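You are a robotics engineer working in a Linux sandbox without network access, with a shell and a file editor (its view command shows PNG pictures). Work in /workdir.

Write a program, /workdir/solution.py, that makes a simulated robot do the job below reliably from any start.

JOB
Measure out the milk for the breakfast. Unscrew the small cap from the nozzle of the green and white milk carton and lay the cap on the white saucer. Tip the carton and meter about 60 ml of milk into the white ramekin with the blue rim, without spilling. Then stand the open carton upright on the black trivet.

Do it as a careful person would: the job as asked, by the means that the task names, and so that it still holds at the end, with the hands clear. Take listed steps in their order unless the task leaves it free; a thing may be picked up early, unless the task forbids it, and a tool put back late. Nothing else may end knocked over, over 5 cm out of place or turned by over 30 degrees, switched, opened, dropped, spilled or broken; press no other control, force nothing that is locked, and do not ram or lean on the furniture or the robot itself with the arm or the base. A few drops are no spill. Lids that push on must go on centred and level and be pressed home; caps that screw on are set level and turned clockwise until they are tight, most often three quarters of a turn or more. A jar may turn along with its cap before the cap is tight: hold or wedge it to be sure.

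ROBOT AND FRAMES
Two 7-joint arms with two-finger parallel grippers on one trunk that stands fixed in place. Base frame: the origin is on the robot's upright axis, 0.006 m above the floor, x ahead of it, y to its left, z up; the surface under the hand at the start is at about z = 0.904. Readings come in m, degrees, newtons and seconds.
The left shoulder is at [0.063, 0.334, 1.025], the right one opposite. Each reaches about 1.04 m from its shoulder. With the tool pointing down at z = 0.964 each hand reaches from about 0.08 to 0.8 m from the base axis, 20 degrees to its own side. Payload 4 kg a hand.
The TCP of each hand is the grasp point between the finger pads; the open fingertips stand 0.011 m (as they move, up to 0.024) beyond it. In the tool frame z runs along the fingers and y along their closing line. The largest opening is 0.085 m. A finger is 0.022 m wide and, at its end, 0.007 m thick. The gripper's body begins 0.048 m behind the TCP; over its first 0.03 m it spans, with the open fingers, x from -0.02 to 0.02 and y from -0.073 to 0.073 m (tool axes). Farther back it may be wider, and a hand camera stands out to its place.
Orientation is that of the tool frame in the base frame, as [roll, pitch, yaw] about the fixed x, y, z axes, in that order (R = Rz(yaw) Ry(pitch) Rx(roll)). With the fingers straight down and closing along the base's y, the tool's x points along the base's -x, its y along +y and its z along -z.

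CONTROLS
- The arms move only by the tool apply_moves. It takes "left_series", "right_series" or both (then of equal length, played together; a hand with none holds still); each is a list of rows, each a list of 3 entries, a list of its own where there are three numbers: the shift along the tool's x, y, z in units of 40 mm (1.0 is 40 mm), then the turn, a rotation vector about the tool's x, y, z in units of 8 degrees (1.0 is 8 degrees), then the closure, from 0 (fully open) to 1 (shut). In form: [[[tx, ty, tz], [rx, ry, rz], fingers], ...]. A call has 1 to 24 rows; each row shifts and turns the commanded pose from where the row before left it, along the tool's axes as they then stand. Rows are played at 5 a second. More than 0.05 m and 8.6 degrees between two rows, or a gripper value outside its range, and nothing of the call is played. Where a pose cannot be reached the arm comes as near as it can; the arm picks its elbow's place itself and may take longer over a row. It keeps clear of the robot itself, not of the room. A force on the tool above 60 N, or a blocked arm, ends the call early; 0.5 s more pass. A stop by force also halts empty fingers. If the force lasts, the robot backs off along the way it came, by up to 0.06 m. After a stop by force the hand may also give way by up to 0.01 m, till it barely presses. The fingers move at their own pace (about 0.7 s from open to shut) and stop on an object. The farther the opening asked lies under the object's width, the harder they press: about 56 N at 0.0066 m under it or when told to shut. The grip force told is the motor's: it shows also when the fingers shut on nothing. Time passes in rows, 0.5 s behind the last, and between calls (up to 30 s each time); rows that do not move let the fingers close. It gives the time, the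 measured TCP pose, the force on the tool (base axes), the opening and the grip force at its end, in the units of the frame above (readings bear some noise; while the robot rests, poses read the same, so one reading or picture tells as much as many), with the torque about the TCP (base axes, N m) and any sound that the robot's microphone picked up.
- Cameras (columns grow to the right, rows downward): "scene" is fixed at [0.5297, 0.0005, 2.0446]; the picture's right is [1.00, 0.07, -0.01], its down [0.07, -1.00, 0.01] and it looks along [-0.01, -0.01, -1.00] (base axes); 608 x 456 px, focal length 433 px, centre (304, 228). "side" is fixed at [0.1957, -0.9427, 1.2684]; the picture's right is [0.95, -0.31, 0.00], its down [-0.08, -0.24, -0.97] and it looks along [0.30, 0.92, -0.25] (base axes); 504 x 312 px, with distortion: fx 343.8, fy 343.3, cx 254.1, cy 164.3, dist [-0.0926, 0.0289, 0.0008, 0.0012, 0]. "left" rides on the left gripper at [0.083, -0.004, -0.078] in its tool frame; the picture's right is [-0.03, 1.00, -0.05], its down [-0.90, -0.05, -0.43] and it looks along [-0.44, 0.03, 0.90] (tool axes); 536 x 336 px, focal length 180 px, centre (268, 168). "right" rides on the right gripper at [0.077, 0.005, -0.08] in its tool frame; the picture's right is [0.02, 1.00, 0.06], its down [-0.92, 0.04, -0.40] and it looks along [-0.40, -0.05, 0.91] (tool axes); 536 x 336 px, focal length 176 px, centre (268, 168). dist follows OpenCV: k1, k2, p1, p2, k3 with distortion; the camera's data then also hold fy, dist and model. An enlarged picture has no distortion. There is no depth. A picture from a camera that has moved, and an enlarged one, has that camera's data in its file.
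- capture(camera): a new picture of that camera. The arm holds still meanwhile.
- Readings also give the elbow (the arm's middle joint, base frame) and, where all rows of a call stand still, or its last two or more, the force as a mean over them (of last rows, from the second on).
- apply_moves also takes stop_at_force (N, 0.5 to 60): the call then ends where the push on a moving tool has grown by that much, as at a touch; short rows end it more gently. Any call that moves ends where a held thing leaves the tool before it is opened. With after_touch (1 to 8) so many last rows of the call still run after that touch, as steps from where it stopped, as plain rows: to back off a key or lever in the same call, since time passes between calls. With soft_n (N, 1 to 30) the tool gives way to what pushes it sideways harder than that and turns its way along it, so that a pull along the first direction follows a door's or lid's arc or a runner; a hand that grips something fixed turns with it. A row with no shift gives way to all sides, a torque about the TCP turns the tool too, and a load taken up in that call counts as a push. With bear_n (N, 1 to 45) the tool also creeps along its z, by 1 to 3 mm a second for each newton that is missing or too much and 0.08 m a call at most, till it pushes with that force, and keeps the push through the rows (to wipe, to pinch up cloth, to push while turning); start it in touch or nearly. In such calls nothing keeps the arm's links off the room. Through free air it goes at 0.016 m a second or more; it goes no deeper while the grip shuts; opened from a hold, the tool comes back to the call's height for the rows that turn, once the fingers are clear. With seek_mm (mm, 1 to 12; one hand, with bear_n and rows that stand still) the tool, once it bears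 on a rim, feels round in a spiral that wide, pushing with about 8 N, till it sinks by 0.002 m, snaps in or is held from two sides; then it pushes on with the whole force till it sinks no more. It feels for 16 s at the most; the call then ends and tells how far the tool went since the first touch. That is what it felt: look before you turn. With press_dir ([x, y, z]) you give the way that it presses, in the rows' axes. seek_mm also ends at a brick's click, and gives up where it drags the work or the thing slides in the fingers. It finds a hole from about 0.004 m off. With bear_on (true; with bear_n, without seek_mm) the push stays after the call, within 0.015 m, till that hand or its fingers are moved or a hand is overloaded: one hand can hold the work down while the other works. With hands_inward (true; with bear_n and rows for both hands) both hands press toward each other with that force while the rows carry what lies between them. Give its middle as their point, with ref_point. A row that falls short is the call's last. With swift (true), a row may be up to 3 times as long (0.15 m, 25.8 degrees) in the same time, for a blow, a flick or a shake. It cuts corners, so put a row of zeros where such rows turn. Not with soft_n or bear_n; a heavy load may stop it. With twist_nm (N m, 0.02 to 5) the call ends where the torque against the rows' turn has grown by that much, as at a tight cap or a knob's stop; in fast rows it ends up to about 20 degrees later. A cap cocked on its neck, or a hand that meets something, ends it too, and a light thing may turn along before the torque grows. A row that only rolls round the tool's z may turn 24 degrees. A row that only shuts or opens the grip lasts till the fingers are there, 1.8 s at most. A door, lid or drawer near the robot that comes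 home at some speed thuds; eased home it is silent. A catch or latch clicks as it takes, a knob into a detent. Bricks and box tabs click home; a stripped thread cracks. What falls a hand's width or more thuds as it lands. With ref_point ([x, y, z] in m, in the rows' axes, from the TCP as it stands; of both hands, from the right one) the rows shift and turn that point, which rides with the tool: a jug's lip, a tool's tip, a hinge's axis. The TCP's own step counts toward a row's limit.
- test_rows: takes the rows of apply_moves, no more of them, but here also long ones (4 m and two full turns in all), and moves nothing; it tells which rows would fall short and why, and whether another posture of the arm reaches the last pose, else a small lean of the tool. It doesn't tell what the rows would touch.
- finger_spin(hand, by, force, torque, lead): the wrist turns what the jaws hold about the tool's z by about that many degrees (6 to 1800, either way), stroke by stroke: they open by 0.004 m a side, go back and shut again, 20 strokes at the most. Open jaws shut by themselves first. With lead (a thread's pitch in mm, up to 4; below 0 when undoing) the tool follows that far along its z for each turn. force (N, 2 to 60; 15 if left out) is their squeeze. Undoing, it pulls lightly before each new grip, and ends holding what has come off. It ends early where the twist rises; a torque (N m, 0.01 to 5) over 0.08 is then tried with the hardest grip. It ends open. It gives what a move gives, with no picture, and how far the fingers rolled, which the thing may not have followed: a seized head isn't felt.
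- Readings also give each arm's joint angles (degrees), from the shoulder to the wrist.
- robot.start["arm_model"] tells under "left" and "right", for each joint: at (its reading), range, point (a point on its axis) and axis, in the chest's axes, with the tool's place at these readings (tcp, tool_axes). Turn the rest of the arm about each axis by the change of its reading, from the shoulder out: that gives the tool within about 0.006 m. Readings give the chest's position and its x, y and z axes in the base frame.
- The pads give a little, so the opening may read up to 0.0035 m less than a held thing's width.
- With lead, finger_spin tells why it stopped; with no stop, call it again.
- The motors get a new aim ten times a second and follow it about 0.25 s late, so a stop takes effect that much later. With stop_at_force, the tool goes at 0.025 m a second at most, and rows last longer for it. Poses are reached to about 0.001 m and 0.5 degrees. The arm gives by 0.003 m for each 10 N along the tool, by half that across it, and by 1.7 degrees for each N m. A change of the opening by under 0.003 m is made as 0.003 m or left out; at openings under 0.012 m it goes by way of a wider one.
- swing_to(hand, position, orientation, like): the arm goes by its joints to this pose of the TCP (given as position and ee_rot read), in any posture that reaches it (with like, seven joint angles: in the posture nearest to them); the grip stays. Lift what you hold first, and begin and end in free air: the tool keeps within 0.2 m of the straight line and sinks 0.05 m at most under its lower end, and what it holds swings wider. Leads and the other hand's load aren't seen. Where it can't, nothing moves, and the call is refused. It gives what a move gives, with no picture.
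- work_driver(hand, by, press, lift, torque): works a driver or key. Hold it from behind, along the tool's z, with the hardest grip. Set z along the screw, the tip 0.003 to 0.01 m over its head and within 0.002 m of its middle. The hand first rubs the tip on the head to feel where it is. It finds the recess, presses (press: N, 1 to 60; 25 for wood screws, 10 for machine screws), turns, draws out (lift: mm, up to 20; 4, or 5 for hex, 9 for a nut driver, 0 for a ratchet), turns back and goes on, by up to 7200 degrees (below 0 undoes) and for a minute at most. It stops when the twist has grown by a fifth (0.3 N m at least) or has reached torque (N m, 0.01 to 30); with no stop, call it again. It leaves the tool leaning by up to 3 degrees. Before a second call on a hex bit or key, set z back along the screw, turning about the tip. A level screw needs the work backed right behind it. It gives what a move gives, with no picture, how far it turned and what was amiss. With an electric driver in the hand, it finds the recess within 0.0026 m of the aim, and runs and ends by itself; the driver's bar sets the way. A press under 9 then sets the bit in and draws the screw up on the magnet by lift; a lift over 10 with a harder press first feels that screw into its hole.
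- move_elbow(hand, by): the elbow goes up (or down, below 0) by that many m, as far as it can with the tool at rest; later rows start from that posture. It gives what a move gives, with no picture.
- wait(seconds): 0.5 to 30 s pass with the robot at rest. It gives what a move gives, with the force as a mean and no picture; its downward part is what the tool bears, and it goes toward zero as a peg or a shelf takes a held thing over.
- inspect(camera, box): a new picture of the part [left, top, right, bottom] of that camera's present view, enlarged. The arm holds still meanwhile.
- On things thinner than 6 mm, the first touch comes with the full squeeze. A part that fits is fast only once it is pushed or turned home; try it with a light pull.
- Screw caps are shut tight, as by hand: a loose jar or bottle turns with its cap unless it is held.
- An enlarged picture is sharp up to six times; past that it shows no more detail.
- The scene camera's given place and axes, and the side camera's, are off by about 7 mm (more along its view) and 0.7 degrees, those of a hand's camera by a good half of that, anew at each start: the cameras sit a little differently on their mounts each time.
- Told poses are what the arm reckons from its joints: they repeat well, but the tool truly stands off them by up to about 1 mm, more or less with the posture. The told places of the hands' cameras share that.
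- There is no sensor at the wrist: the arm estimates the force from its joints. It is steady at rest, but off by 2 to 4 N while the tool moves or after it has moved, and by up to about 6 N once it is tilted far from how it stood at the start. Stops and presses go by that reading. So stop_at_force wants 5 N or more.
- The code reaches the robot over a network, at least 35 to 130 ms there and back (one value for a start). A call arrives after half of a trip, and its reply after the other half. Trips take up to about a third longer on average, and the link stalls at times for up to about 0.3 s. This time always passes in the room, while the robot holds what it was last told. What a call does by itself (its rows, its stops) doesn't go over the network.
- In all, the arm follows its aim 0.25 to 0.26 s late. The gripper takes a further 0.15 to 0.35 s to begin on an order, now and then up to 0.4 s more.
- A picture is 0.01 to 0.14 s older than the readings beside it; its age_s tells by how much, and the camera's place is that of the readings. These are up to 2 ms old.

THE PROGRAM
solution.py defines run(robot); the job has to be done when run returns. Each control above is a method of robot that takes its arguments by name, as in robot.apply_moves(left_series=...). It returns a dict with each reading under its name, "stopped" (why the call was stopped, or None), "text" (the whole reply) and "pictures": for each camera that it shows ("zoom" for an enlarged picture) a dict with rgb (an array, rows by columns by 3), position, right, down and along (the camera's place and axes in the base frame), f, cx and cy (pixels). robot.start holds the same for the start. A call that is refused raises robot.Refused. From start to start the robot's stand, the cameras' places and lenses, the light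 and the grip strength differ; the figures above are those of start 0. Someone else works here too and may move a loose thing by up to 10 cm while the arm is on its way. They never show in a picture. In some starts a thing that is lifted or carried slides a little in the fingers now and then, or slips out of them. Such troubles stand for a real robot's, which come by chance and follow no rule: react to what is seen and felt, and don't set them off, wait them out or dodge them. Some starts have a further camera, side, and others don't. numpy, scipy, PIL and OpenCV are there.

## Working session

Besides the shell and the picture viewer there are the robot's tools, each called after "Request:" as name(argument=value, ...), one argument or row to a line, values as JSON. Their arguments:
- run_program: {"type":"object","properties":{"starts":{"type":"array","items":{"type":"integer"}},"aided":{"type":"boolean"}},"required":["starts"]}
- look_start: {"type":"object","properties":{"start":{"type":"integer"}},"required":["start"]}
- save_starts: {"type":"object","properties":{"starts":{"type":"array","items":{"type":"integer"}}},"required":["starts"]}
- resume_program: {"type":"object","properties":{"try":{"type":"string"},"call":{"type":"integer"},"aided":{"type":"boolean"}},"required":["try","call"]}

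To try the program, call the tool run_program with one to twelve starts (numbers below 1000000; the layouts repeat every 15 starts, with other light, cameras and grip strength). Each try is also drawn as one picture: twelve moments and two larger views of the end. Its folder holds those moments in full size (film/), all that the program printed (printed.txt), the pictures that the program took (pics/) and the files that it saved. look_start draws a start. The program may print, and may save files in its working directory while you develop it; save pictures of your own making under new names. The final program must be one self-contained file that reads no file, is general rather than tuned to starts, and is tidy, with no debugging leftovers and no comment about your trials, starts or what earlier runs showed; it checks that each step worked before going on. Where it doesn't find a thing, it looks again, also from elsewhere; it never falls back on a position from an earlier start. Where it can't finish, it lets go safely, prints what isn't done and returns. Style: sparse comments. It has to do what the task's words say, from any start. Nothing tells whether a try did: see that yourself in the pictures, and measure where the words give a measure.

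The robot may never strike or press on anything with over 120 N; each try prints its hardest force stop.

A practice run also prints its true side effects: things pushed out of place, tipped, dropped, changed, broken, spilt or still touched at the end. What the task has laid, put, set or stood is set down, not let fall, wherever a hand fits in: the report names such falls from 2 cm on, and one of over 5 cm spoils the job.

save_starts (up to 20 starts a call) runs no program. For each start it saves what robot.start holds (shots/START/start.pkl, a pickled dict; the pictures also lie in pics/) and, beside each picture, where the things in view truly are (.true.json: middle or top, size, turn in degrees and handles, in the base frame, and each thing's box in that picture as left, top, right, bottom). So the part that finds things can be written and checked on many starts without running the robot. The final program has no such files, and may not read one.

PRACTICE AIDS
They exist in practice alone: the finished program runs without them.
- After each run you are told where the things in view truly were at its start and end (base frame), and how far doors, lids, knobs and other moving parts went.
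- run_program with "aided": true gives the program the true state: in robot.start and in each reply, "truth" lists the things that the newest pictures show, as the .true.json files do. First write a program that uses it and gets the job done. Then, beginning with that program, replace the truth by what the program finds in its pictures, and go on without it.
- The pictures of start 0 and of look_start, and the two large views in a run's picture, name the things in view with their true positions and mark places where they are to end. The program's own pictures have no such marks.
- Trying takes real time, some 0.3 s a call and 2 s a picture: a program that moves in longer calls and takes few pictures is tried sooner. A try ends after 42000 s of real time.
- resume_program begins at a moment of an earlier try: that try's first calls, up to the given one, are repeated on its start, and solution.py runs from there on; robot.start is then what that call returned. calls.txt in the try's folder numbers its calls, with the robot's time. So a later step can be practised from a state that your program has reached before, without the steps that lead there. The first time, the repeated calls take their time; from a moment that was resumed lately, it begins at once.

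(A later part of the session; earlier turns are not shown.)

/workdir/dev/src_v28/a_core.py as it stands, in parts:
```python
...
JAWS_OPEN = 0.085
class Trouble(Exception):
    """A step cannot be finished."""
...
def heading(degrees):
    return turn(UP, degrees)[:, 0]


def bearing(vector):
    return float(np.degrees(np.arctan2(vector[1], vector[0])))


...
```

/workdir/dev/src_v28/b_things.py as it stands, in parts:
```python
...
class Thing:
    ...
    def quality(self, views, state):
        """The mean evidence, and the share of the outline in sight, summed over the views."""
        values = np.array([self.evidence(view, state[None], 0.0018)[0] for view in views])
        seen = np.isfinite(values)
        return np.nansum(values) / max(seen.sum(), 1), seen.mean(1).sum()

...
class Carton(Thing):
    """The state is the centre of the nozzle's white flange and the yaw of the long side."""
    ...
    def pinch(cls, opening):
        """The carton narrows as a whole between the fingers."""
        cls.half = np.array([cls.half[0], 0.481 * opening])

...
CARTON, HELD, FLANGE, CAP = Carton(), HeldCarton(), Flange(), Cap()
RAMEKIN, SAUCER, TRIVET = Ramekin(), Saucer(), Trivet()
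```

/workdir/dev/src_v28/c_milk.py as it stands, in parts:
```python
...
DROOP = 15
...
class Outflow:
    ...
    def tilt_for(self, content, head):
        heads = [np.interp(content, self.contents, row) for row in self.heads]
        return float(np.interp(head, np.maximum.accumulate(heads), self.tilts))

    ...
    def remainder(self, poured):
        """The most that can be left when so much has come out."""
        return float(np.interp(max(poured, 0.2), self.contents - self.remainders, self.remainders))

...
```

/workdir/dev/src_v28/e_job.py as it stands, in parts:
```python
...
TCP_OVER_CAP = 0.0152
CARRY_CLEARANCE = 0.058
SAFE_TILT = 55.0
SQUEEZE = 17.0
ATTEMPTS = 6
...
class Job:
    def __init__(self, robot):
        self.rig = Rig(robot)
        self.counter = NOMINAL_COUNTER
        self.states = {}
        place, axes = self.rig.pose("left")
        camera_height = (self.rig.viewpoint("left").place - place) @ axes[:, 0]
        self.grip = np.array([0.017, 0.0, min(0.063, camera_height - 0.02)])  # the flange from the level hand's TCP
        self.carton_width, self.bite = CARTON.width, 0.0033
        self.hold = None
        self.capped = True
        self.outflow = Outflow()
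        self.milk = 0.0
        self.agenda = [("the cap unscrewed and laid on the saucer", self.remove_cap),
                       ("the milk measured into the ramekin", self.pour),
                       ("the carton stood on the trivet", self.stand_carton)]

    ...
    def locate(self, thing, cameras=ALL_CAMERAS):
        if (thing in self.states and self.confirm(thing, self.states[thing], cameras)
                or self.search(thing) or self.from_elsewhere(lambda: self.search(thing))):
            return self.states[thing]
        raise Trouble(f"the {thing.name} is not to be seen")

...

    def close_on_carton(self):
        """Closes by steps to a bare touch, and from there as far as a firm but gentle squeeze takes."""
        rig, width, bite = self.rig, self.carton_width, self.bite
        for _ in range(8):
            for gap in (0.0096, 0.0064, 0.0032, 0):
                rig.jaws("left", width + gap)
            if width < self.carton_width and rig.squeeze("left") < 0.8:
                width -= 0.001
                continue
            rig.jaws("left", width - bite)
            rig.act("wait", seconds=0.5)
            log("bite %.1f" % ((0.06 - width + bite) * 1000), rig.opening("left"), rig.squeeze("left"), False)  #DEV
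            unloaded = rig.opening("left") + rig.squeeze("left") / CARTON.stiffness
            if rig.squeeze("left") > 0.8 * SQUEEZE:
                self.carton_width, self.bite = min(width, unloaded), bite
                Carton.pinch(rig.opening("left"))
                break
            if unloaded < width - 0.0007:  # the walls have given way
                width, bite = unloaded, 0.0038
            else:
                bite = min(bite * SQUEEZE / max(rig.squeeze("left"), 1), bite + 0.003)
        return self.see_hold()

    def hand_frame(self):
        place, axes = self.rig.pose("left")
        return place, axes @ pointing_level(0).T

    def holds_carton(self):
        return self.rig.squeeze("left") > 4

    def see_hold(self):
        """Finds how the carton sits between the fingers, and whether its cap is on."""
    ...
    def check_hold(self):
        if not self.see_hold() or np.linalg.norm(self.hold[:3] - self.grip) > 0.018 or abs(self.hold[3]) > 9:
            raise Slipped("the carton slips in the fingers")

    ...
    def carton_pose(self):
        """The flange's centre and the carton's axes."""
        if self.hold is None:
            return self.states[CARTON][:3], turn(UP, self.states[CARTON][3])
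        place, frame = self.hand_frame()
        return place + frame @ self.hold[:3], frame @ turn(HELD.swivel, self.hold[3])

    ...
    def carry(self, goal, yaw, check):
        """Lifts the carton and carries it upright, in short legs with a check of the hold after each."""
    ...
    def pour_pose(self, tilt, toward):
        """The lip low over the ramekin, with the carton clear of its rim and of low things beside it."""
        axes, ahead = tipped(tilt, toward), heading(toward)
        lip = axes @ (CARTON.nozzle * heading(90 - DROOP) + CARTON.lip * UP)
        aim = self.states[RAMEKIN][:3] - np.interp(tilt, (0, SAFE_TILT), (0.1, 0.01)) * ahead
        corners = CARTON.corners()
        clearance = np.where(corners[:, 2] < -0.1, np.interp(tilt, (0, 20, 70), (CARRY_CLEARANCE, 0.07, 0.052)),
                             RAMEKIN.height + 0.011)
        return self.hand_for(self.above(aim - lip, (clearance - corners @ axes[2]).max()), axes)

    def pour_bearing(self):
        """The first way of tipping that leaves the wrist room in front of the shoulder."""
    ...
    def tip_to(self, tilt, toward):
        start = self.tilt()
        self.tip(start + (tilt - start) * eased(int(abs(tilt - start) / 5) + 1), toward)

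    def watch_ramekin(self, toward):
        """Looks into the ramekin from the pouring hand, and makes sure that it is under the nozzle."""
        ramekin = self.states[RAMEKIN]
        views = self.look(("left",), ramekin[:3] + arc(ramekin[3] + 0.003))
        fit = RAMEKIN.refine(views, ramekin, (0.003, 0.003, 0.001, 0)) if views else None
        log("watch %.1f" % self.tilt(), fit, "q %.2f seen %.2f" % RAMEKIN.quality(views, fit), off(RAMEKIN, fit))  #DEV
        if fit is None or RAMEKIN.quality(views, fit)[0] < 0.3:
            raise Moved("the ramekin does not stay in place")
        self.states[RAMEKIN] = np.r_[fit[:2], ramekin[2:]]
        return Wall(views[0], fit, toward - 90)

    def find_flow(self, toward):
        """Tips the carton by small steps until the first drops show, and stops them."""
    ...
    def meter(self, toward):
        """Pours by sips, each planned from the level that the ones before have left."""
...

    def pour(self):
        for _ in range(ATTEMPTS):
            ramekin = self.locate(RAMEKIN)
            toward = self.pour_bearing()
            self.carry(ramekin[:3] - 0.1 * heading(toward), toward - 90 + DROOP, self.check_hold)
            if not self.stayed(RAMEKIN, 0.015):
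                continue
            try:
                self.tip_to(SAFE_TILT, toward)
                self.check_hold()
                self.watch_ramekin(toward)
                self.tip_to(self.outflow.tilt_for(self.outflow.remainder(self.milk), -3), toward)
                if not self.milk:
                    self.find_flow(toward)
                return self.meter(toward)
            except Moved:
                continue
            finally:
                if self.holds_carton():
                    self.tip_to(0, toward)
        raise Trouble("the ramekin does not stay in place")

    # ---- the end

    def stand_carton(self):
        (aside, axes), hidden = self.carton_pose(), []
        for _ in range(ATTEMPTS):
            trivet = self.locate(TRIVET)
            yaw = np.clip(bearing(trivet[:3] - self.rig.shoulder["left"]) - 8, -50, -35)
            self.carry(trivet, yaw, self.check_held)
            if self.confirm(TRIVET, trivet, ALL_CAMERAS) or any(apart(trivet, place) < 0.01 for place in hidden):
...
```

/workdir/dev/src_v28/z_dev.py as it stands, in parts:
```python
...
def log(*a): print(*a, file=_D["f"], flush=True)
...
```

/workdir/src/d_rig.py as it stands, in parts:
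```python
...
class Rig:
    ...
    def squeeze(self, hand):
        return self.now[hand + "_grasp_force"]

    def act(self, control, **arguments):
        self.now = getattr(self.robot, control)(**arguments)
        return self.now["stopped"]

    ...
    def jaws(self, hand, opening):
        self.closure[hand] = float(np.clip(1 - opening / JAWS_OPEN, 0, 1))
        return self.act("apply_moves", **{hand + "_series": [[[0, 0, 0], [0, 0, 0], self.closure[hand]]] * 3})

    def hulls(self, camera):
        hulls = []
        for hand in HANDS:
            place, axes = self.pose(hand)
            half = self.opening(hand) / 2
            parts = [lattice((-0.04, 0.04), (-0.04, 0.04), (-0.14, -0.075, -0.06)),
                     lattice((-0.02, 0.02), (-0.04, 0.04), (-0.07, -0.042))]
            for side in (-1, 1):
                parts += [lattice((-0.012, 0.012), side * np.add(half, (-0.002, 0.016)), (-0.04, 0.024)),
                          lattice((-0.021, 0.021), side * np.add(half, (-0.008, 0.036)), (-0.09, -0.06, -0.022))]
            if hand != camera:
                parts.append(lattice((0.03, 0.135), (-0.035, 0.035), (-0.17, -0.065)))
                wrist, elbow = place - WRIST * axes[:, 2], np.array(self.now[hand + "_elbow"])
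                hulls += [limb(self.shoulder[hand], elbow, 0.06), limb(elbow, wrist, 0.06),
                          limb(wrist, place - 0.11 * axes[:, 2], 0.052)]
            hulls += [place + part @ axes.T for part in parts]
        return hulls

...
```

```bash
cd /workdir && diff src/d_rig.py dev/src_v28/d_rig.py; ls -la --time-style=full-iso src dev/src_v28 | head -30; for d in runs/0[12]*_*; do [ -f $d/log.txt ] && echo $d $(grep -h "^bite" $d/log.txt | tr '\n' ';') $(grep -h "^sip" $d/log.txt | head -1 | cut -c1-22); done | tail -60
```

```text
119,120c119,120
<                 parts += [lattice((-0.012, 0.012), side * np.add(half, (-0.002, 0.016)), (-0.04, 0.024)),
<                           lattice((-0.021, 0.021), side * np.add(half, (-0.008, 0.036)), (-0.09, -0.06, -0.022))]
---
>                 parts.append(lattice((-0.012, 0.012), side * (half + np.array([-0.002, 0.016])), (-0.04, 0.024)))
>                 parts.append(lattice((-0.021, 0.021), side * (half + np.array([-0.008, 0.036])), (-0.09, -0.06, -0.022)))
dev/src_v28:
total 84
drwxr-xr-x 2 agent agent  4096 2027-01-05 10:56:19.665499534 +0000 .
drwxr-xr-x 6 agent agent  4096 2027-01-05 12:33:22.541749663 +0000 ..
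-rw-r--r-- 1 agent agent 10427 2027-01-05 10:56:19.665499534 +0000 a_core.py
-rw-r--r-- 1 agent agent 10632 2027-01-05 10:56:19.665377524 +0000 b_things.py
-rw-r--r-- 1 agent agent  5424 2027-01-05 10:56:19.665468104 +0000 c_milk.py
-rw-r--r-- 1 agent agent  7627 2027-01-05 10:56:19.665178954 +0000 d_rig.py
-rw-r--r-- 1 agent agent 25451 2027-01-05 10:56:19.665082824 +0000 e_job.py
-rw-r--r-- 1 agent agent  3576 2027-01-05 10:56:19.665433764 +0000 z_dev.py
-rw-r--r-- 1 agent agent  1423 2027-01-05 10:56:19.665530454 +0000 z_weigh.py

src:
total 84
drwxr-xr-x 2 agent agent  4096 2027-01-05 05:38:08.846889883 +0000 .
drwxr-xr-x 9 agent agent  4096 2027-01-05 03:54:49.190593500 +0000 ..
-rw-r--r-- 1 agent agent 10427 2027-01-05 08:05:31.379495051 +0000 a_core.py
-rw-r--r-- 1 agent agent 10632 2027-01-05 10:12:55.838260615 +0000 b_things.py
-rw-r--r-- 1 agent agent  5424 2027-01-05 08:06:34.218867329 +0000 c_milk.py
-rw-r--r-- 1 agent agent  7611 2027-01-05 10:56:19.682939170 +0000 d_rig.py
-rw-r--r-- 1 agent agent 25451 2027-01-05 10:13:57.518116205 +0000 e_job.py
-rw-r--r-- 1 agent agent  3576 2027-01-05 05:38:08.846889883 +0000 z_dev.py
-rw-r--r-- 1 agent agent  1423 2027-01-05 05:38:08.851412447 +0000 z_weigh.py
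runs/017_start30 sip 18.1 [90.2 91.2 92
runs/017_start31 sip 18.2 [90.2 91.1 92
runs/017_start32 sip 18.1 [88.7 89.7 90
runs/017_start33 sip 18.1 [88.7 89.6 90
runs/017_start34 sip 18.2 [92.1 93. 93
runs/017_start35 sip 18.2 [88.9 89.8 90
runs/017_start36 sip 18.2 [90.1 91.1 92
runs/017_start38 sip 18.3 [92.1 92.9 93
runs/017_start39 sip 18.2 [92.1 93. 93
runs/018_start15 sip 17.9 [88.2 89.5 90
runs/018_start16 sip 18.1 [91.8 92.9 94
runs/018_start17
runs/018_start18 sip 18.1 [91.8 92.9 94
runs/018_start19 sip 18.0 [90.1 91.3 92
runs/018_start20
runs/018_start21
runs/018_start23
runs/018_start24 sip 17.9 [88.3 89.6 90
runs/018_start43 sip 18.0 [88.4 89.6 90
runs/018_start44 sip 18.0 [90.2 91.4 92
runs/019_start17
runs/019_start21
runs/019_start30
runs/019_start35
runs/019_start36
runs/019_start4
runs/020_start20
runs/020_start21
runs/020_start35
runs/020_start36
runs/020_start4
runs/021_start17 bite 3.3 0.0588 22.1 False;bite 3.3 0.0588 20.3 False;bite 3.3 0.0588 19.3 False;bite 3.3 0.0588 20.5 False;bite 3.3 0.0588 23.7 False;bite 3.3 0.0588 20.1 False;bite 3.3 0.0588 15.3 False;bite 3.3 0.0592 20.1 False;bite 3.3 0.0592 17.7 False;bite 3.3 0.0588 16.5 False;bite 3.3 0.0592 21.1 False;bite 3.3 0.0588 17.6 False;bite 3.3 0.0588 20.0 False;bite 3.3 0.0588 23.4 False;bite 3.3 0.0588 16.7 False;bite 3.3 0.0588 14.3 False;bite 3.3 0.0588 17.5 False;bite 3.3 0.0592 15.7 False;bite 3.3 0.0588 21.9 False;bite 3.3 0.0588 20.3 False;bite 3.3 0.0588 14.5 False;bite 3.3 0.0588 17.3 False;bite 3.3 0.0588 16.8 False;bite 3.3 0.0592 14.9 False;bite 3.3 0.0588 21.1 False;bite 3.3 0.0588 20.3 False;bite 3.3 0.0588 16.2 False;bite 3.3 0.0592 17.2 False;bite 3.3 0.0588 17.5 False;bite 3.3 0.0588 18.8 False;bite 3.3 0.0588 22.7 False;bite 3.3 0.0588 19.6 False;bite 3.3 0.0588 19.4 False;bite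 3.3 0.0588 19.9 False;bite 3.3 0.0588 20.7 False;bite 3.3 0.0588 23.0 False;
runs/021_start20 bite 3.3 0.0584 23.7 False;bite 3.3 0.0588 19.5 False;bite 3.3 0.0584 22.5 False;bite 3.3 0.0588 18.5 False;bite 3.3 0.0584 23.3 False;bite 3.3 0.0588 19.2 False;bite 3.3 0.0584 23.3 False;bite 3.3 0.0588 19.0 False;bite 3.3 0.0588 23.2 False;bite 3.3 0.0588 18.2 False;bite 3.3 0.0588 17.2 False;bite 3.3 0.0588 16.4 False;bite 3.3 0.0584 20.8 False;bite 3.3 0.0588 25.1 False;bite 3.3 0.0584 23.1 False;bite 3.3 0.0584 18.7 False;bite 3.3 0.0588 20.2 False;bite 3.3 0.0588 17.5 False;bite 3.3 0.0584 21.4 False;bite 3.3 0.0588 19.0 False;bite 3.3 0.0584 20.3 False;bite 3.3 0.0584 19.1 False;bite 3.3 0.0588 18.3 False;bite 3.3 0.0584 21.4 False;bite 3.3 0.0588 18.9 False;bite 3.3 0.0588 20.9 False;bite 3.3 0.0584 23.2 False;bite 3.3 0.0588 19.8 False;bite 3.3 0.0584 21.5 False;bite 3.3 0.0588 18.2 False;bite 3.3 0.0584 22.8 False;bite 3.3 0.0588 19.2 False;bite 3.3 0.0584 20.9 False;bite 3.3 0.0588 18.7 False;bite 3.3 0.0588 17.7 False;bite 3.3 0.0588 19.7 False;
runs/021_start21 bite 3.3 0.0585 10.8 True;bite 5.0 0.057 26.2 False;bite 3.3 0.0581 10.1 False;bite 5.4 0.057 24.6 False;bite 3.3 0.0581 10.2 False;bite 5.3 0.057 23.9 False;bite 3.3 0.0581 12.0 False;bite 4.5 0.0573 20.3 False;bite 3.3 0.0514 42.1 False;bite 3.3 0.0573 0.1 False;bite 6.3 0.054 0.1 False;bite 9.3 0.0511 13.7 False;bite 3.3 0.0573 0.0 False;bite 6.3 0.054 0.0 False;bite 9.3 0.0511 0.0 False;
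runs/021_start30 bite 3.3 0.0595 8.3 False;bite 6.3 0.0592 14.8 False;bite 3.3 0.06 9.0 False;bite 6.0 0.0592 14.3 False;bite 3.3 0.0595 8.8 False;bite 6.2 0.0592 14.3 False;bite 3.3 0.0595 9.1 False;bite 6.0 0.0592 16.4 False;bite 3.3 0.0595 8.7 False;bite 6.3 0.0592 15.0 False;bite 3.3 0.0595 8.7 False;bite 6.3 0.0592 15.2 False;bite 3.3 0.0595 8.6 False;bite 6.3 0.0592 15.7 False;bite 3.3 0.06 8.5 False;bite 6.3 0.0592 15.4 False;bite 3.3 0.0595 9.1 False;bite 6.0 0.0592 14.8 False;bite 3.3 0.0595 8.8 False;bite 6.2 0.0592 16.1 False;bite 3.3 0.06 9.1 False;bite 6.0 0.0592 16.7 False;bite 3.3 0.0595 9.2 False;bite 5.9 0.0592 16.1 False;bite 3.3 0.0595 9.4 False;bite 5.8 0.0592 15.3 False;bite 3.3 0.0595 8.9 False;bite 6.1 0.0592 13.6 False;bite 3.3 0.0595 8.7 False;bite 6.3 0.0592 15.2 False;bite 3.3 0.06 9.0 False;bite 6.0 0.0595 14.4 False;bite 3.3 0.06 8.4 False;bite 6.3 0.0592 15.2 False;bite 3.3 0.0595 9.1 False;bite 6.0 0.0592 15.6 False;bite 3.3 0.0595 9.4 False;bite 5.8 0.0592 15.2 False;bite 3.3 0.0595 8.8 False;bite 6.2 0.0592 15.1 False;bite 3.3 0.06 9.4 False;bite 5.8 0.0592 13.6 False;bite 3.3 0.0595 8.4 False;bite 6.3 0.0592 15.7 False;bite 3.3 0.0595 9.1 False;bite 6.0 0.0592 15.6 False;bite 3.3 0.0595 9.1 False;bite 6.0 0.0592 15.0 False;bite 3.3 0.06 9.3 False;bite 5.9 0.0592 16.0 False;bite 3.3 0.0595 8.4 False;bite 6.3 0.0592 14.6 False;bite 3.3 0.0595 8.9 False;bite 6.1 0.0592 15.4 False;bite 3.3 0.0595 9.2 False;bite 5.9 0.0592 15.0 False;bite 3.3 0.0595 8.6 False;bite 6.3 0.0592 14.6 False;bite 3.3 0.0595 8.9 False;bite 6.1 0.0592 14.8 False;bite 3.3 0.06 8.3 False;bite 6.3 0.0592 15.2 False;bite 3.3 0.0595 8.9 False;bite 6.1 0.0592 14.1 False;bite 3.3 0.0595 8.9 False;bite 6.1 0.0592 14.6 False;bite 3.3 0.0595 8.3 False;bite 6.3 0.0592 14.6 False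;bite 3.3 0.06 8.5 False;bite 6.3 0.0592 15.3 False;bite 3.3 0.0595 8.8 False;bite 6.2 0.0592 15.9 False;
runs/021_start34 bite 3.3 0.0592 10.1 False;bite 5.4 0.0588 14.7 False;bite 3.3 0.0592 11.6 False;bite 4.7 0.0592 12.9 False;bite 6.0 0.0588 17.9 False;bite 3.3 0.0596 9.9 False;bite 5.5 0.0592 15.6 False;bite 3.3 0.0592 10.9 False;bite 5.0 0.0588 14.2 False;bite 3.3 0.0596 11.5 False;bite 4.7 0.0592 15.3 False;bite 3.3 0.0592 10.3 False;bite 5.3 0.0588 15.7 False;bite 3.3 0.0596 9.9 False;bite 5.5 0.0592 16.7 False;bite 3.3 0.0592 8.4 False;bite 6.3 0.0588 17.3 False;bite 3.3 0.0596 8.5 False;bite 6.3 0.0588 17.5 False;bite 3.3 0.0596 10.3 False;bite 5.3 0.0592 14.6 False;bite 3.3 0.0592 10.9 False;bite 5.0 0.0592 14.3 False;bite 3.3 0.0592 10.7 False;bite 5.1 0.0588 14.0 False;bite 3.3 0.0596 11.3 False;bite 4.8 0.0592 13.0 False;bite 6.1 0.0588 16.9 False;bite 3.3 0.0596 9.8 False;bite 5.6 0.0588 16.8 False;bite 3.3 0.0596 9.2 False;bite 5.9 0.0588 17.4 False;bite 3.3 0.0592 12.1 False;bite 4.5 0.0592 12.9 False;bite 5.8 0.0588 17.3 False;bite 3.3 0.0596 10.1 False;bite 5.4 0.0592 14.8 False;bite 3.3 0.0596 10.5 False;bite 5.2 0.0592 14.4 False;bite 3.3 0.0596 10.9 False;bite 5.0 0.0592 15.4 False;bite 3.3 0.0592 10.7 False;bite 5.1 0.0588 12.7 False;bite 6.6 0.0588 17.8 False;bite 3.3 0.0596 9.6 False;bite 5.7 0.0588 16.1 False;bite 3.3 0.0592 9.8 False;bite 5.6 0.0588 16.7 False;bite 3.3 0.0592 11.4 False;bite 4.8 0.0588 13.9 False;bite 3.3 0.0592 10.7 False;bite 5.1 0.0588 13.3 False;bite 3.3 0.0596 9.7 False;bite 5.6 0.0588 15.7 False;bite 3.3 0.0596 8.2 False;bite 6.3 0.0588 17.4 False;bite 3.3 0.0596 11.0 False;bite 4.9 0.0592 12.8 False;bite 6.4 0.0588 17.0 False;bite 3.3 0.0596 10.2 False;bite 5.3 0.0588 17.1 False;bite 3.3 0.0596 8.3 False;bite 6.3 0.0588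 16.6 False;bite 3.3 0.0592 10.9 False;bite 5.0 0.0592 13.2 False;bite 6.2 0.0588 16.6 False;bite 3.3 0.0596 7.6 False;bite 6.3 0.0588 17.2 False;bite 3.3 0.0596 10.7 False;bite 5.1 0.0592 15.6 False;bite 3.3 0.0596 9.5 False;bite 5.7 0.0588 17.2 False;bite 3.3 0.0596 8.8 False;bite 6.2 0.0588 17.9 False;bite 3.3 0.0592 7.8 False;bite 6.3 0.0584 18.0 False;bite 3.3 0.0592 9.6 False;bite 5.7 0.0588 17.2 False;
runs/021_start35 bite 3.3 0.0588 24.5 False;bite 3.3 0.0588 24.0 False;bite 3.3 0.0592 31.2 False;bite 3.3 0.0592 18.9 False;bite 3.3 0.0588 24.3 False;bite 3.3 0.0588 21.2 False;bite 3.3 0.0588 26.2 False;bite 3.3 0.0588 24.8 False;bite 3.3 0.0588 28.4 False;bite 3.3 0.0592 29.1 False;bite 3.3 0.0592 29.4 False;bite 3.3 0.0592 28.4 False;bite 3.3 0.0588 22.3 False;bite 3.3 0.0588 22.4 False;bite 3.3 0.0588 23.3 False;bite 3.3 0.0588 27.5 False;bite 3.3 0.0588 24.3 False;bite 3.3 0.0588 22.9 False;bite 3.3 0.0588 24.4 False;bite 3.3 0.0588 25.6 False;bite 3.3 0.0592 18.5 False;bite 3.3 0.0588 24.4 False;bite 3.3 0.0588 21.3 False;bite 3.3 0.0588 22.4 False;bite 3.3 0.0588 22.7 False;bite 3.3 0.0588 22.4 False;bite 3.3 0.0588 22.3 False;bite 3.3 0.0588 22.0 False;bite 3.3 0.0592 18.6 False;bite 3.3 0.0592 19.2 False;bite 3.3 0.0588 24.7 False;bite 3.3 0.0588 22.1 False;bite 3.3 0.0592 26.7 False;bite 3.3 0.0588 23.9 False;bite 3.3 0.0592 23.3 False;bite 3.3 0.0592 18.6 False;
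runs/021_start36 bite 3.3 0.058 6.0 True;bite 6.3 0.0556 18.6 False;bite 3.3 0.0571 4.9 False;bite 6.3 0.0556 23.2 False;bite 3.3 0.0576 1.4 False;bite 6.3 0.0559 17.0 False;bite 3.3 0.0571 4.3 False;bite 6.3 0.0556 18.0 False;bite 3.3 0.0576 0.8 False;bite 6.3 0.0556 16.8 False;bite 3.3 0.0571 4.3 False;bite 6.3 0.0556 20.7 False;bite 3.3 0.0571 1.7 False;bite 6.3 0.0528 37.1 False;bite 3.3 0.0569 0.0 False;bite 6.3 0.054 0.2 False;bite 9.3 0.0512 1.4 False;
runs/021_start38 bite 3.3 0.0592 9.3 False;bite 5.9 0.0583 18.0 False;bite 3.3 0.0592 9.1 False;bite 6.0 0.0583 17.4 False;bite 3.3 0.0592 9.2 False;bite 5.9 0.0583 18.1 False;bite 3.3 0.0592 8.5 False;bite 6.3 0.0583 17.5 False;bite 3.3 0.0592 8.9 False;bite 6.1 0.0583 18.1 False;bite 3.3 0.0592 8.1 False;bite 6.3 0.058 19.7 False;bite 3.3 0.0592 9.6 False;bite 5.7 0.0583 18.2 False;bite 3.3 0.0592 9.1 False;bite 6.0 0.0583 18.2 False;bite 3.3 0.0592 11.6 False;bite 4.7 0.0589 14.2 False;bite 3.3 0.0592 9.0 False;bite 6.0 0.0583 17.6 False;bite 3.3 0.0592 9.4 False;bite 5.8 0.0583 17.1 False;bite 3.3 0.0589 11.9 False;bite 4.6 0.0589 13.2 False;bite 5.7 0.0583 17.0 False;bite 3.3 0.0592 12.0 False;bite 4.5 0.0589 13.9 False;bite 3.3 0.0589 10.9 False;bite 5.0 0.0583 15.7 False;bite 3.3 0.0589 11.5 False;bite 4.7 0.0589 14.1 False;bite 3.3 0.0592 8.4 False;bite 6.3 0.0583 20.3 False;bite 3.3 0.0592 9.2 False;bite 5.9 0.0583 18.0 False;bite 3.3 0.0589 11.5 False;bite 4.7 0.0589 14.5 False;bite 3.3 0.0592 8.1 False;bite 6.3 0.0583 17.9 False;bite 3.3 0.0592 8.9 False;bite 6.1 0.0583 17.8 False;bite 3.3 0.0592 11.9 False;bite 4.6 0.0583 15.3 False;bite 3.3 0.0592 10.5 False;bite 5.2 0.0583 15.6 False;bite 3.3 0.0592 11.8 False;bite 4.6 0.0589 14.8 False;bite 3.3 0.0592 9.7 False;bite 5.6 0.0583 16.8 False;bite 3.3 0.0589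 11.2 False;bite 4.9 0.0589 14.6 False;bite 3.3 0.0589 11.4 False;bite 4.8 0.0589 14.3 False;bite 3.3 0.0592 9.0 False;bite 6.0 0.0583 20.3 False;bite 3.3 0.0589 11.8 False;bite 4.6 0.0589 14.4 False;bite 3.3 0.0592 9.8 False;bite 5.6 0.0583 19.1 False;bite 3.3 0.0592 8.1 False;bite 6.3 0.0583 18.4 False;bite 3.3 0.0592 8.8 False;bite 6.2 0.0583 17.8 False;bite 3.3 0.0592 9.0 False;bite 6.0 0.0583 17.8 False;bite 3.3 0.0592 8.6 False;bite 6.3 0.0583 17.5 False;bite 3.3 0.0592 8.5 False;bite 6.3 0.0583 19.3 False;bite 3.3 0.0592 9.0 False;bite 6.0 0.0583 18.3 False;bite 3.3 0.0589 11.8 False;bite 4.6 0.0589 14.6 False;
runs/021_start4 bite 3.3 0.0592 9.6 False;bite 5.7 0.0588 15.4 False;bite 3.3 0.0592 10.5 False;bite 5.2 0.0588 15.1 False;bite 3.3 0.0592 11.0 False;bite 4.9 0.0588 13.2 False;bite 6.2 0.0588 15.2 False;bite 3.3 0.0592 9.9 False;bite 5.5 0.0588 15.4 False;bite 3.3 0.0592 9.5 False;bite 5.7 0.0588 15.3 False;bite 3.3 0.0592 11.0 False;bite 4.9 0.0588 13.5 False;bite 3.3 0.0592 9.0 False;bite 6.0 0.0588 15.1 False;bite 3.3 0.0592 10.1 False;bite 5.4 0.0588 15.9 False;bite 3.3 0.0592 10.2 False;bite 5.3 0.0588 15.2 False;bite 3.3 0.0592 10.5 False;bite 5.2 0.0588 14.8 False;bite 3.3 0.0592 10.8 False;bite 5.0 0.0588 15.1 False;bite 3.3 0.0592 10.8 False;bite 5.0 0.0588 15.1 False;bite 3.3 0.0592 10.6 False;bite 5.1 0.0588 16.2 False;bite 3.3 0.0592 10.1 False;bite 5.4 0.0588 14.5 False;bite 3.3 0.0592 10.0 False;bite 5.4 0.0588 15.6 False;bite 3.3 0.0592 9.9 False;bite 5.5 0.0588 15.1 False;bite 3.3 0.0592 9.9 False;bite 5.5 0.0588 15.1 False;bite 3.3 0.0592 11.0 False;bite 4.9 0.0588 15.0 False;bite 3.3 0.0592 9.4 False;bite 5.8 0.0588 15.5 False;bite 3.3 0.0592 9.8 False;bite 5.6 0.0588 15.2 False;bite 3.3 0.0592 10.0 False;bite 5.4 0.0588 15.3 False;bite 3.3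 0.0592 10.4 False;bite 5.2 0.0588 15.3 False;bite 3.3 0.0592 10.9 False;bite 5.0 0.0588 13.4 False;bite 3.3 0.0592 10.5 False;bite 5.2 0.0588 15.1 False;bite 3.3 0.0592 9.7 False;bite 5.6 0.0588 15.6 False;bite 3.3 0.0592 9.6 False;bite 5.7 0.0588 15.1 False;bite 3.3 0.0592 10.5 False;bite 5.2 0.0588 15.2 False;bite 3.3 0.0592 9.5 False;bite 5.7 0.0588 15.6 False;bite 3.3 0.0592 10.5 False;bite 5.2 0.0588 15.0 False;bite 3.3 0.0592 10.3 False;bite 5.3 0.0588 15.2 False;bite 3.3 0.0592 9.9 False;bite 5.5 0.0588 15.5 False;bite 3.3 0.0592 9.7 False;bite 5.6 0.0588 15.9 False;bite 3.3 0.0592 11.0 False;bite 4.9 0.0588 15.2 False;bite 3.3 0.0592 10.1 False;bite 5.4 0.0588 15.4 False;bite 3.3 0.0592 10.3 False;bite 5.3 0.0588 14.0 False;bite 3.3 0.0592 10.2 False;bite 5.3 0.0588 15.4 False;
runs/021_start6 bite 3.3 0.0585 17.8 False;bite 3.3 0.0588 13.7 False;bite 3.3 0.0588 11.9 False;bite 4.6 0.058 24.8 False;bite 3.3 0.0588 13.1 False;bite 4.2 0.0585 22.0 False;bite 3.3 0.0585 17.6 False;bite 3.3 0.0588 12.9 False;bite 4.2 0.0585 21.8 False;bite 3.3 0.0588 14.0 False;bite 3.3 0.0588 12.4 False;bite 4.4 0.0585 20.4 False;bite 3.3 0.0588 18.1 False;bite 3.3 0.0585 17.4 False;bite 3.3 0.0585 17.4 False;bite 3.3 0.0585 17.6 False;bite 3.3 0.0588 14.1 False;bite 3.3 0.0588 13.6 False;bite 3.3 0.0588 17.3 False;bite 3.3 0.0588 12.6 False;bite 4.3 0.0585 20.4 False;bite 3.3 0.0588 14.1 False;bite 3.3 0.0588 13.8 False;bite 3.3 0.0588 15.8 False;bite 3.3 0.0588 13.1 False;bite 4.2 0.0585 22.7 False;bite 3.3 0.0585 18.4 False;bite 3.3 0.0588 18.3 False;bite 3.3 0.0588 15.9 False;bite 3.3 0.0588 18.6 False;bite 3.3 0.0588 13.4 False;bite 3.3 0.0588 15.9 False;bite 3.3 0.0588 13.5 False;bite 3.3 0.0588 12.6 False;bite 4.3 0.0585 19.9 False;bite 3.3 0.0585 17.6 False;bite 3.3 0.0585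 17.1 False;bite 3.3 0.0588 17.4 False;bite 3.3 0.0588 17.6 False;bite 3.3 0.0588 12.6 False;bite 4.3 0.0585 20.7 False;bite 3.3 0.0588 14.0 False;bite 3.3 0.0593 12.1 False;bite 4.5 0.0585 19.7 False;bite 3.3 0.0588 13.9 False;
runs/022_start17 bite 4.3 0.0584 26.5 False;bite 4.3 0.0584 27.6 False;bite 4.3 0.0584 27.2 False;bite 4.3 0.0584 27.5 False;bite 4.3 0.0584 27.7 False;bite 4.3 0.0584 27.8 False;bite 4.3 0.0584 26.9 False;bite 4.3 0.0584 27.0 False;bite 4.3 0.0584 27.8 False;bite 4.3 0.0584 27.7 False;bite 4.3 0.0584 27.1 False;bite 4.3 0.0584 27.3 False;
runs/022_start21 bite 4.3 0.0573 15.4 False;bite 5.5 0.057 26.4 False;bite 5.5 0.057 24.6 False;bite 5.5 0.0562 21.2 False;bite 6.0 0.0559 25.0 False;bite 6.0 0.0562 25.0 False;bite 6.0 0.0559 25.7 False;bite 6.0 0.0562 25.4 False;bite 6.0 0.0559 25.2 False;bite 6.0 0.0559 25.2 False;bite 6.0 0.0559 24.6 False;bite 6.0 0.0555 24.9 False;
runs/022_start35 bite 4.3 0.0588 32.9 False;bite 4.3 0.0585 30.2 False;bite 4.3 0.0585 32.0 False;bite 4.3 0.0585 33.5 False;bite 4.3 0.0585 32.5 False;bite 4.3 0.0588 32.4 False;bite 4.3 0.0588 26.1 False;bite 4.3 0.0585 30.8 False;bite 4.3 0.0585 31.5 False;bite 4.3 0.0588 32.5 False;bite 4.3 0.0588 34.9 False;bite 4.3 0.0585 30.1 False;
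runs/022_start36 bite 4.3 0.0559 0.1 False;bite 12.4 0.0496 19.6 False;
runs/022_start51 bite 4.3 0.0588 19.9 False;bite 4.3 0.0588 20.5 False;bite 4.3 0.0588 16.6 False;bite 4.3 0.0588 15.5 False;bite 4.3 0.0588 16.2 False;bite 4.3 0.0588 21.2 False;bite 4.3 0.0588 19.8 False;bite 4.3 0.0588 19.3 False;bite 4.3 0.0584 19.4 False;bite 4.3 0.0584 19.6 False;bite 4.3 0.0584 19.4 False;bite 4.3 0.0588 19.5 False;
runs/022_start6 bite 4.3 0.0585 20.3 False;bite 4.3 0.0585 22.2 False;bite 4.3 0.0585 22.7 False;bite 4.3 0.0585 22.5 False;bite 4.3 0.0585 22.4 False;bite 4.3 0.0585 22.6 False;bite 4.3 0.0585 22.2 False;bite 4.3 0.0585 23.0 False;bite 4.3 0.0585 22.6 False;bite 4.3 0.0585 20.6 False;bite 4.3 0.0585 22.7 False;bite 4.3 0.0585 22.7 False;
runs/022_start66 bite 4.3 0.0581 25.9 False;bite 4.3 0.0584 25.3 False;bite 4.3 0.0584 24.5 False;bite 4.3 0.0584 24.5 False;bite 4.3 0.0584 24.7 False;bite 4.3 0.0581 29.2 False;bite 4.3 0.0584 31.1 False;bite 4.3 0.0581 29.4 False;bite 4.3 0.0584 25.2 False;bite 4.3 0.0581 29.0 False;bite 4.3 0.0584 24.7 False;bite 4.3 0.0581 28.3 False;
runs/023_start35
runs/023_start36
runs/024_start21
runs/024_start36
runs/027_start17 bite 3.3 0.0588 16.1 False;
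runs/027_start18 bite 3.3 0.0589 17.6 False; sip 18.0 [91.5 92.8 94
runs/027_start20 bite 3.3 0.0588 19.0 False;
runs/027_start21 bite 3.3 0.0585 12.6 False;bite 4.5 0.0551 0.2 False;bite 10.7 0.0511 21.4 False; sip 18.0 [90. 91.2 92
runs/027_start23 bite 3.3 0.0593 21.7 False;
runs/027_start36 bite 3.3 0.0665 0.0 False;bite 6.3 0.054 0.6 False;bite 10.7 0.0516 22.8 False; sip 17.9 [89.8 91.1 92
runs/027_start43
runs/027_start44
```

```bash
cd /workdir && cp -r src dev/src_v29 && python3 - <<'EOF'
import sys,re; sys.path.insert(0,'dev'); from sub import sub
s=open('src/e_job.py').read()
old=s[s.index('    def close_on_carton'):s.index('    def hand_frame')]
sub('e_job.py', old, '''    def close_on_carton(self):
        """Closes in two stages, so that the jaws meet the walls softly, and tightens by steps to a gentle squeeze."""
        rig = self.rig
        for _ in range(ATTEMPTS):
            for gap in (0.007, 0.0012):
                rig.jaws("left", self.carton_width + gap)
            rig.jaws_through("left", self.carton_width - np.repeat((0.0022, BITE), (3, 8)))
            log("bite", self.carton_width, rig.opening("left"), rig.squeeze("left"))  #DEV
            for bite in BITE + 0.001 * np.arange(1, 5):
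                if self.holds_carton() and rig.squeeze("left") < SQUEEZE:
                    rig.jaws("left", self.carton_width - bite)
                    log("bite %.1f" % (bite * 1000), rig.opening("left"), rig.squeeze("left"))  #DEV
            self.carton_width = min(self.carton_width, rig.opening("left") + rig.squeeze("left") / CARTON.stiffness)
            if rig.squeeze("left") > 0.8 * SQUEEZE:
                Carton.pinch(rig.opening("left"))
                return self.see_hold()
        self.carton_width = CARTON.width
        return False

''')
sub('e_job.py','CARRY_CLEARANCE = 0.058','CARRY_CLEARANCE = 0.07')
sub('e_job.py','SQUEEZE = 17.0','SQUEEZE, BITE = 15.0, 0.0042')
sub('e_job.py','self.carton_width, self.bite = CARTON.width, 0.0033','self.carton_width = CARTON.width')
sub('e_job.py','np.interp(tilt, (0, 20, 70), (CARRY_CLEARANCE, 0.07, 0.052))','np.interp(tilt, (SAFE_TILT, 70), (CARRY_CLEARANCE, 0.052))')
sub('e_job.py','RAMEKIN.quality(views, fit)[0] < 0.3:','RAMEKIN.quality(views, fit)[0] < 0.36:')
old=s[s.index('    def pour(self)'):s.index('    # ---- the end')]
sub('e_job.py', old, '''    def pour_toward(self, toward):
        try:
            self.tip_to(SAFE_TILT, toward)
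            self.check_hold()
            self.watch_ramekin(toward)
            self.tip_to(self.outflow.tilt_for(self.outflow.remainder(self.milk), -3), toward)
            if not self.milk:
                self.find_flow(toward)
            self.meter(toward)
        finally:
            if self.holds_carton():
                self.tip_to(0, toward)

    def pour(self):
        aside, axes = self.carton_pose()
        for _ in range(ATTEMPTS):
            ramekin = self.locate(RAMEKIN)
            toward = self.pour_bearing()
            self.carry(ramekin[:3] - 0.1 * heading(toward), toward - 90 + DROOP, self.check_hold)
            try:
                return self.pour_toward(toward)
            except Moved:  # clear the view
                self.carry(aside, bearing(axes[:, 0]), self.check_hold)
        raise Trouble("the ramekin does not stay in place")

''')
sub('d_rig.py','''    def hulls(self, camera):''','''    def jaws_through(self, hand, openings):
        """Asks for an opening a row. The tool rocks a little, as rows at rest would wait for the fingers."""
        self.act("apply_moves", **{hand + "_series": [
            [[0, 0, 0.0075 * (-1) ** row], [0, 0, 0], float(1 - opening / JAWS_OPEN)]
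            for row, opening in enumerate(openings)]})
        return self.jaws(hand, openings[-1])

    def hulls(self, camera):''')
EOF
mv src/z_weigh.py dev/z_weigh.py; ./build.sh dev; awk 'length>120' src/[a-y]*.py | grep -v '#DEV'
```

```text
1339 solution.py
```

```bash
cd /workdir && grep -n "jaws_through\|pour_toward\|CARRY_CLEARANCE" solution.py; ls runs | tail -3
```

```text
682:    def jaws_through(self, hand, openings):
737:CARRY_CLEARANCE = 0.07
896:            rig.jaws_through("left", self.carton_width - np.repeat((0.0022, BITE), (3, 8)))
960:            pose = self.upright_at(place, first_yaw + (yaw - first_yaw) * share, CARRY_CLEARANCE)
1115:        clearance = np.where(corners[:, 2] < -0.1, np.interp(tilt, (SAFE_TILT, 70), (CARRY_CLEARANCE, 0.052)),
1191:    def pour_toward(self, toward):
1211:                return self.pour_toward(toward)
036_start110
036_start21
036_start36
```

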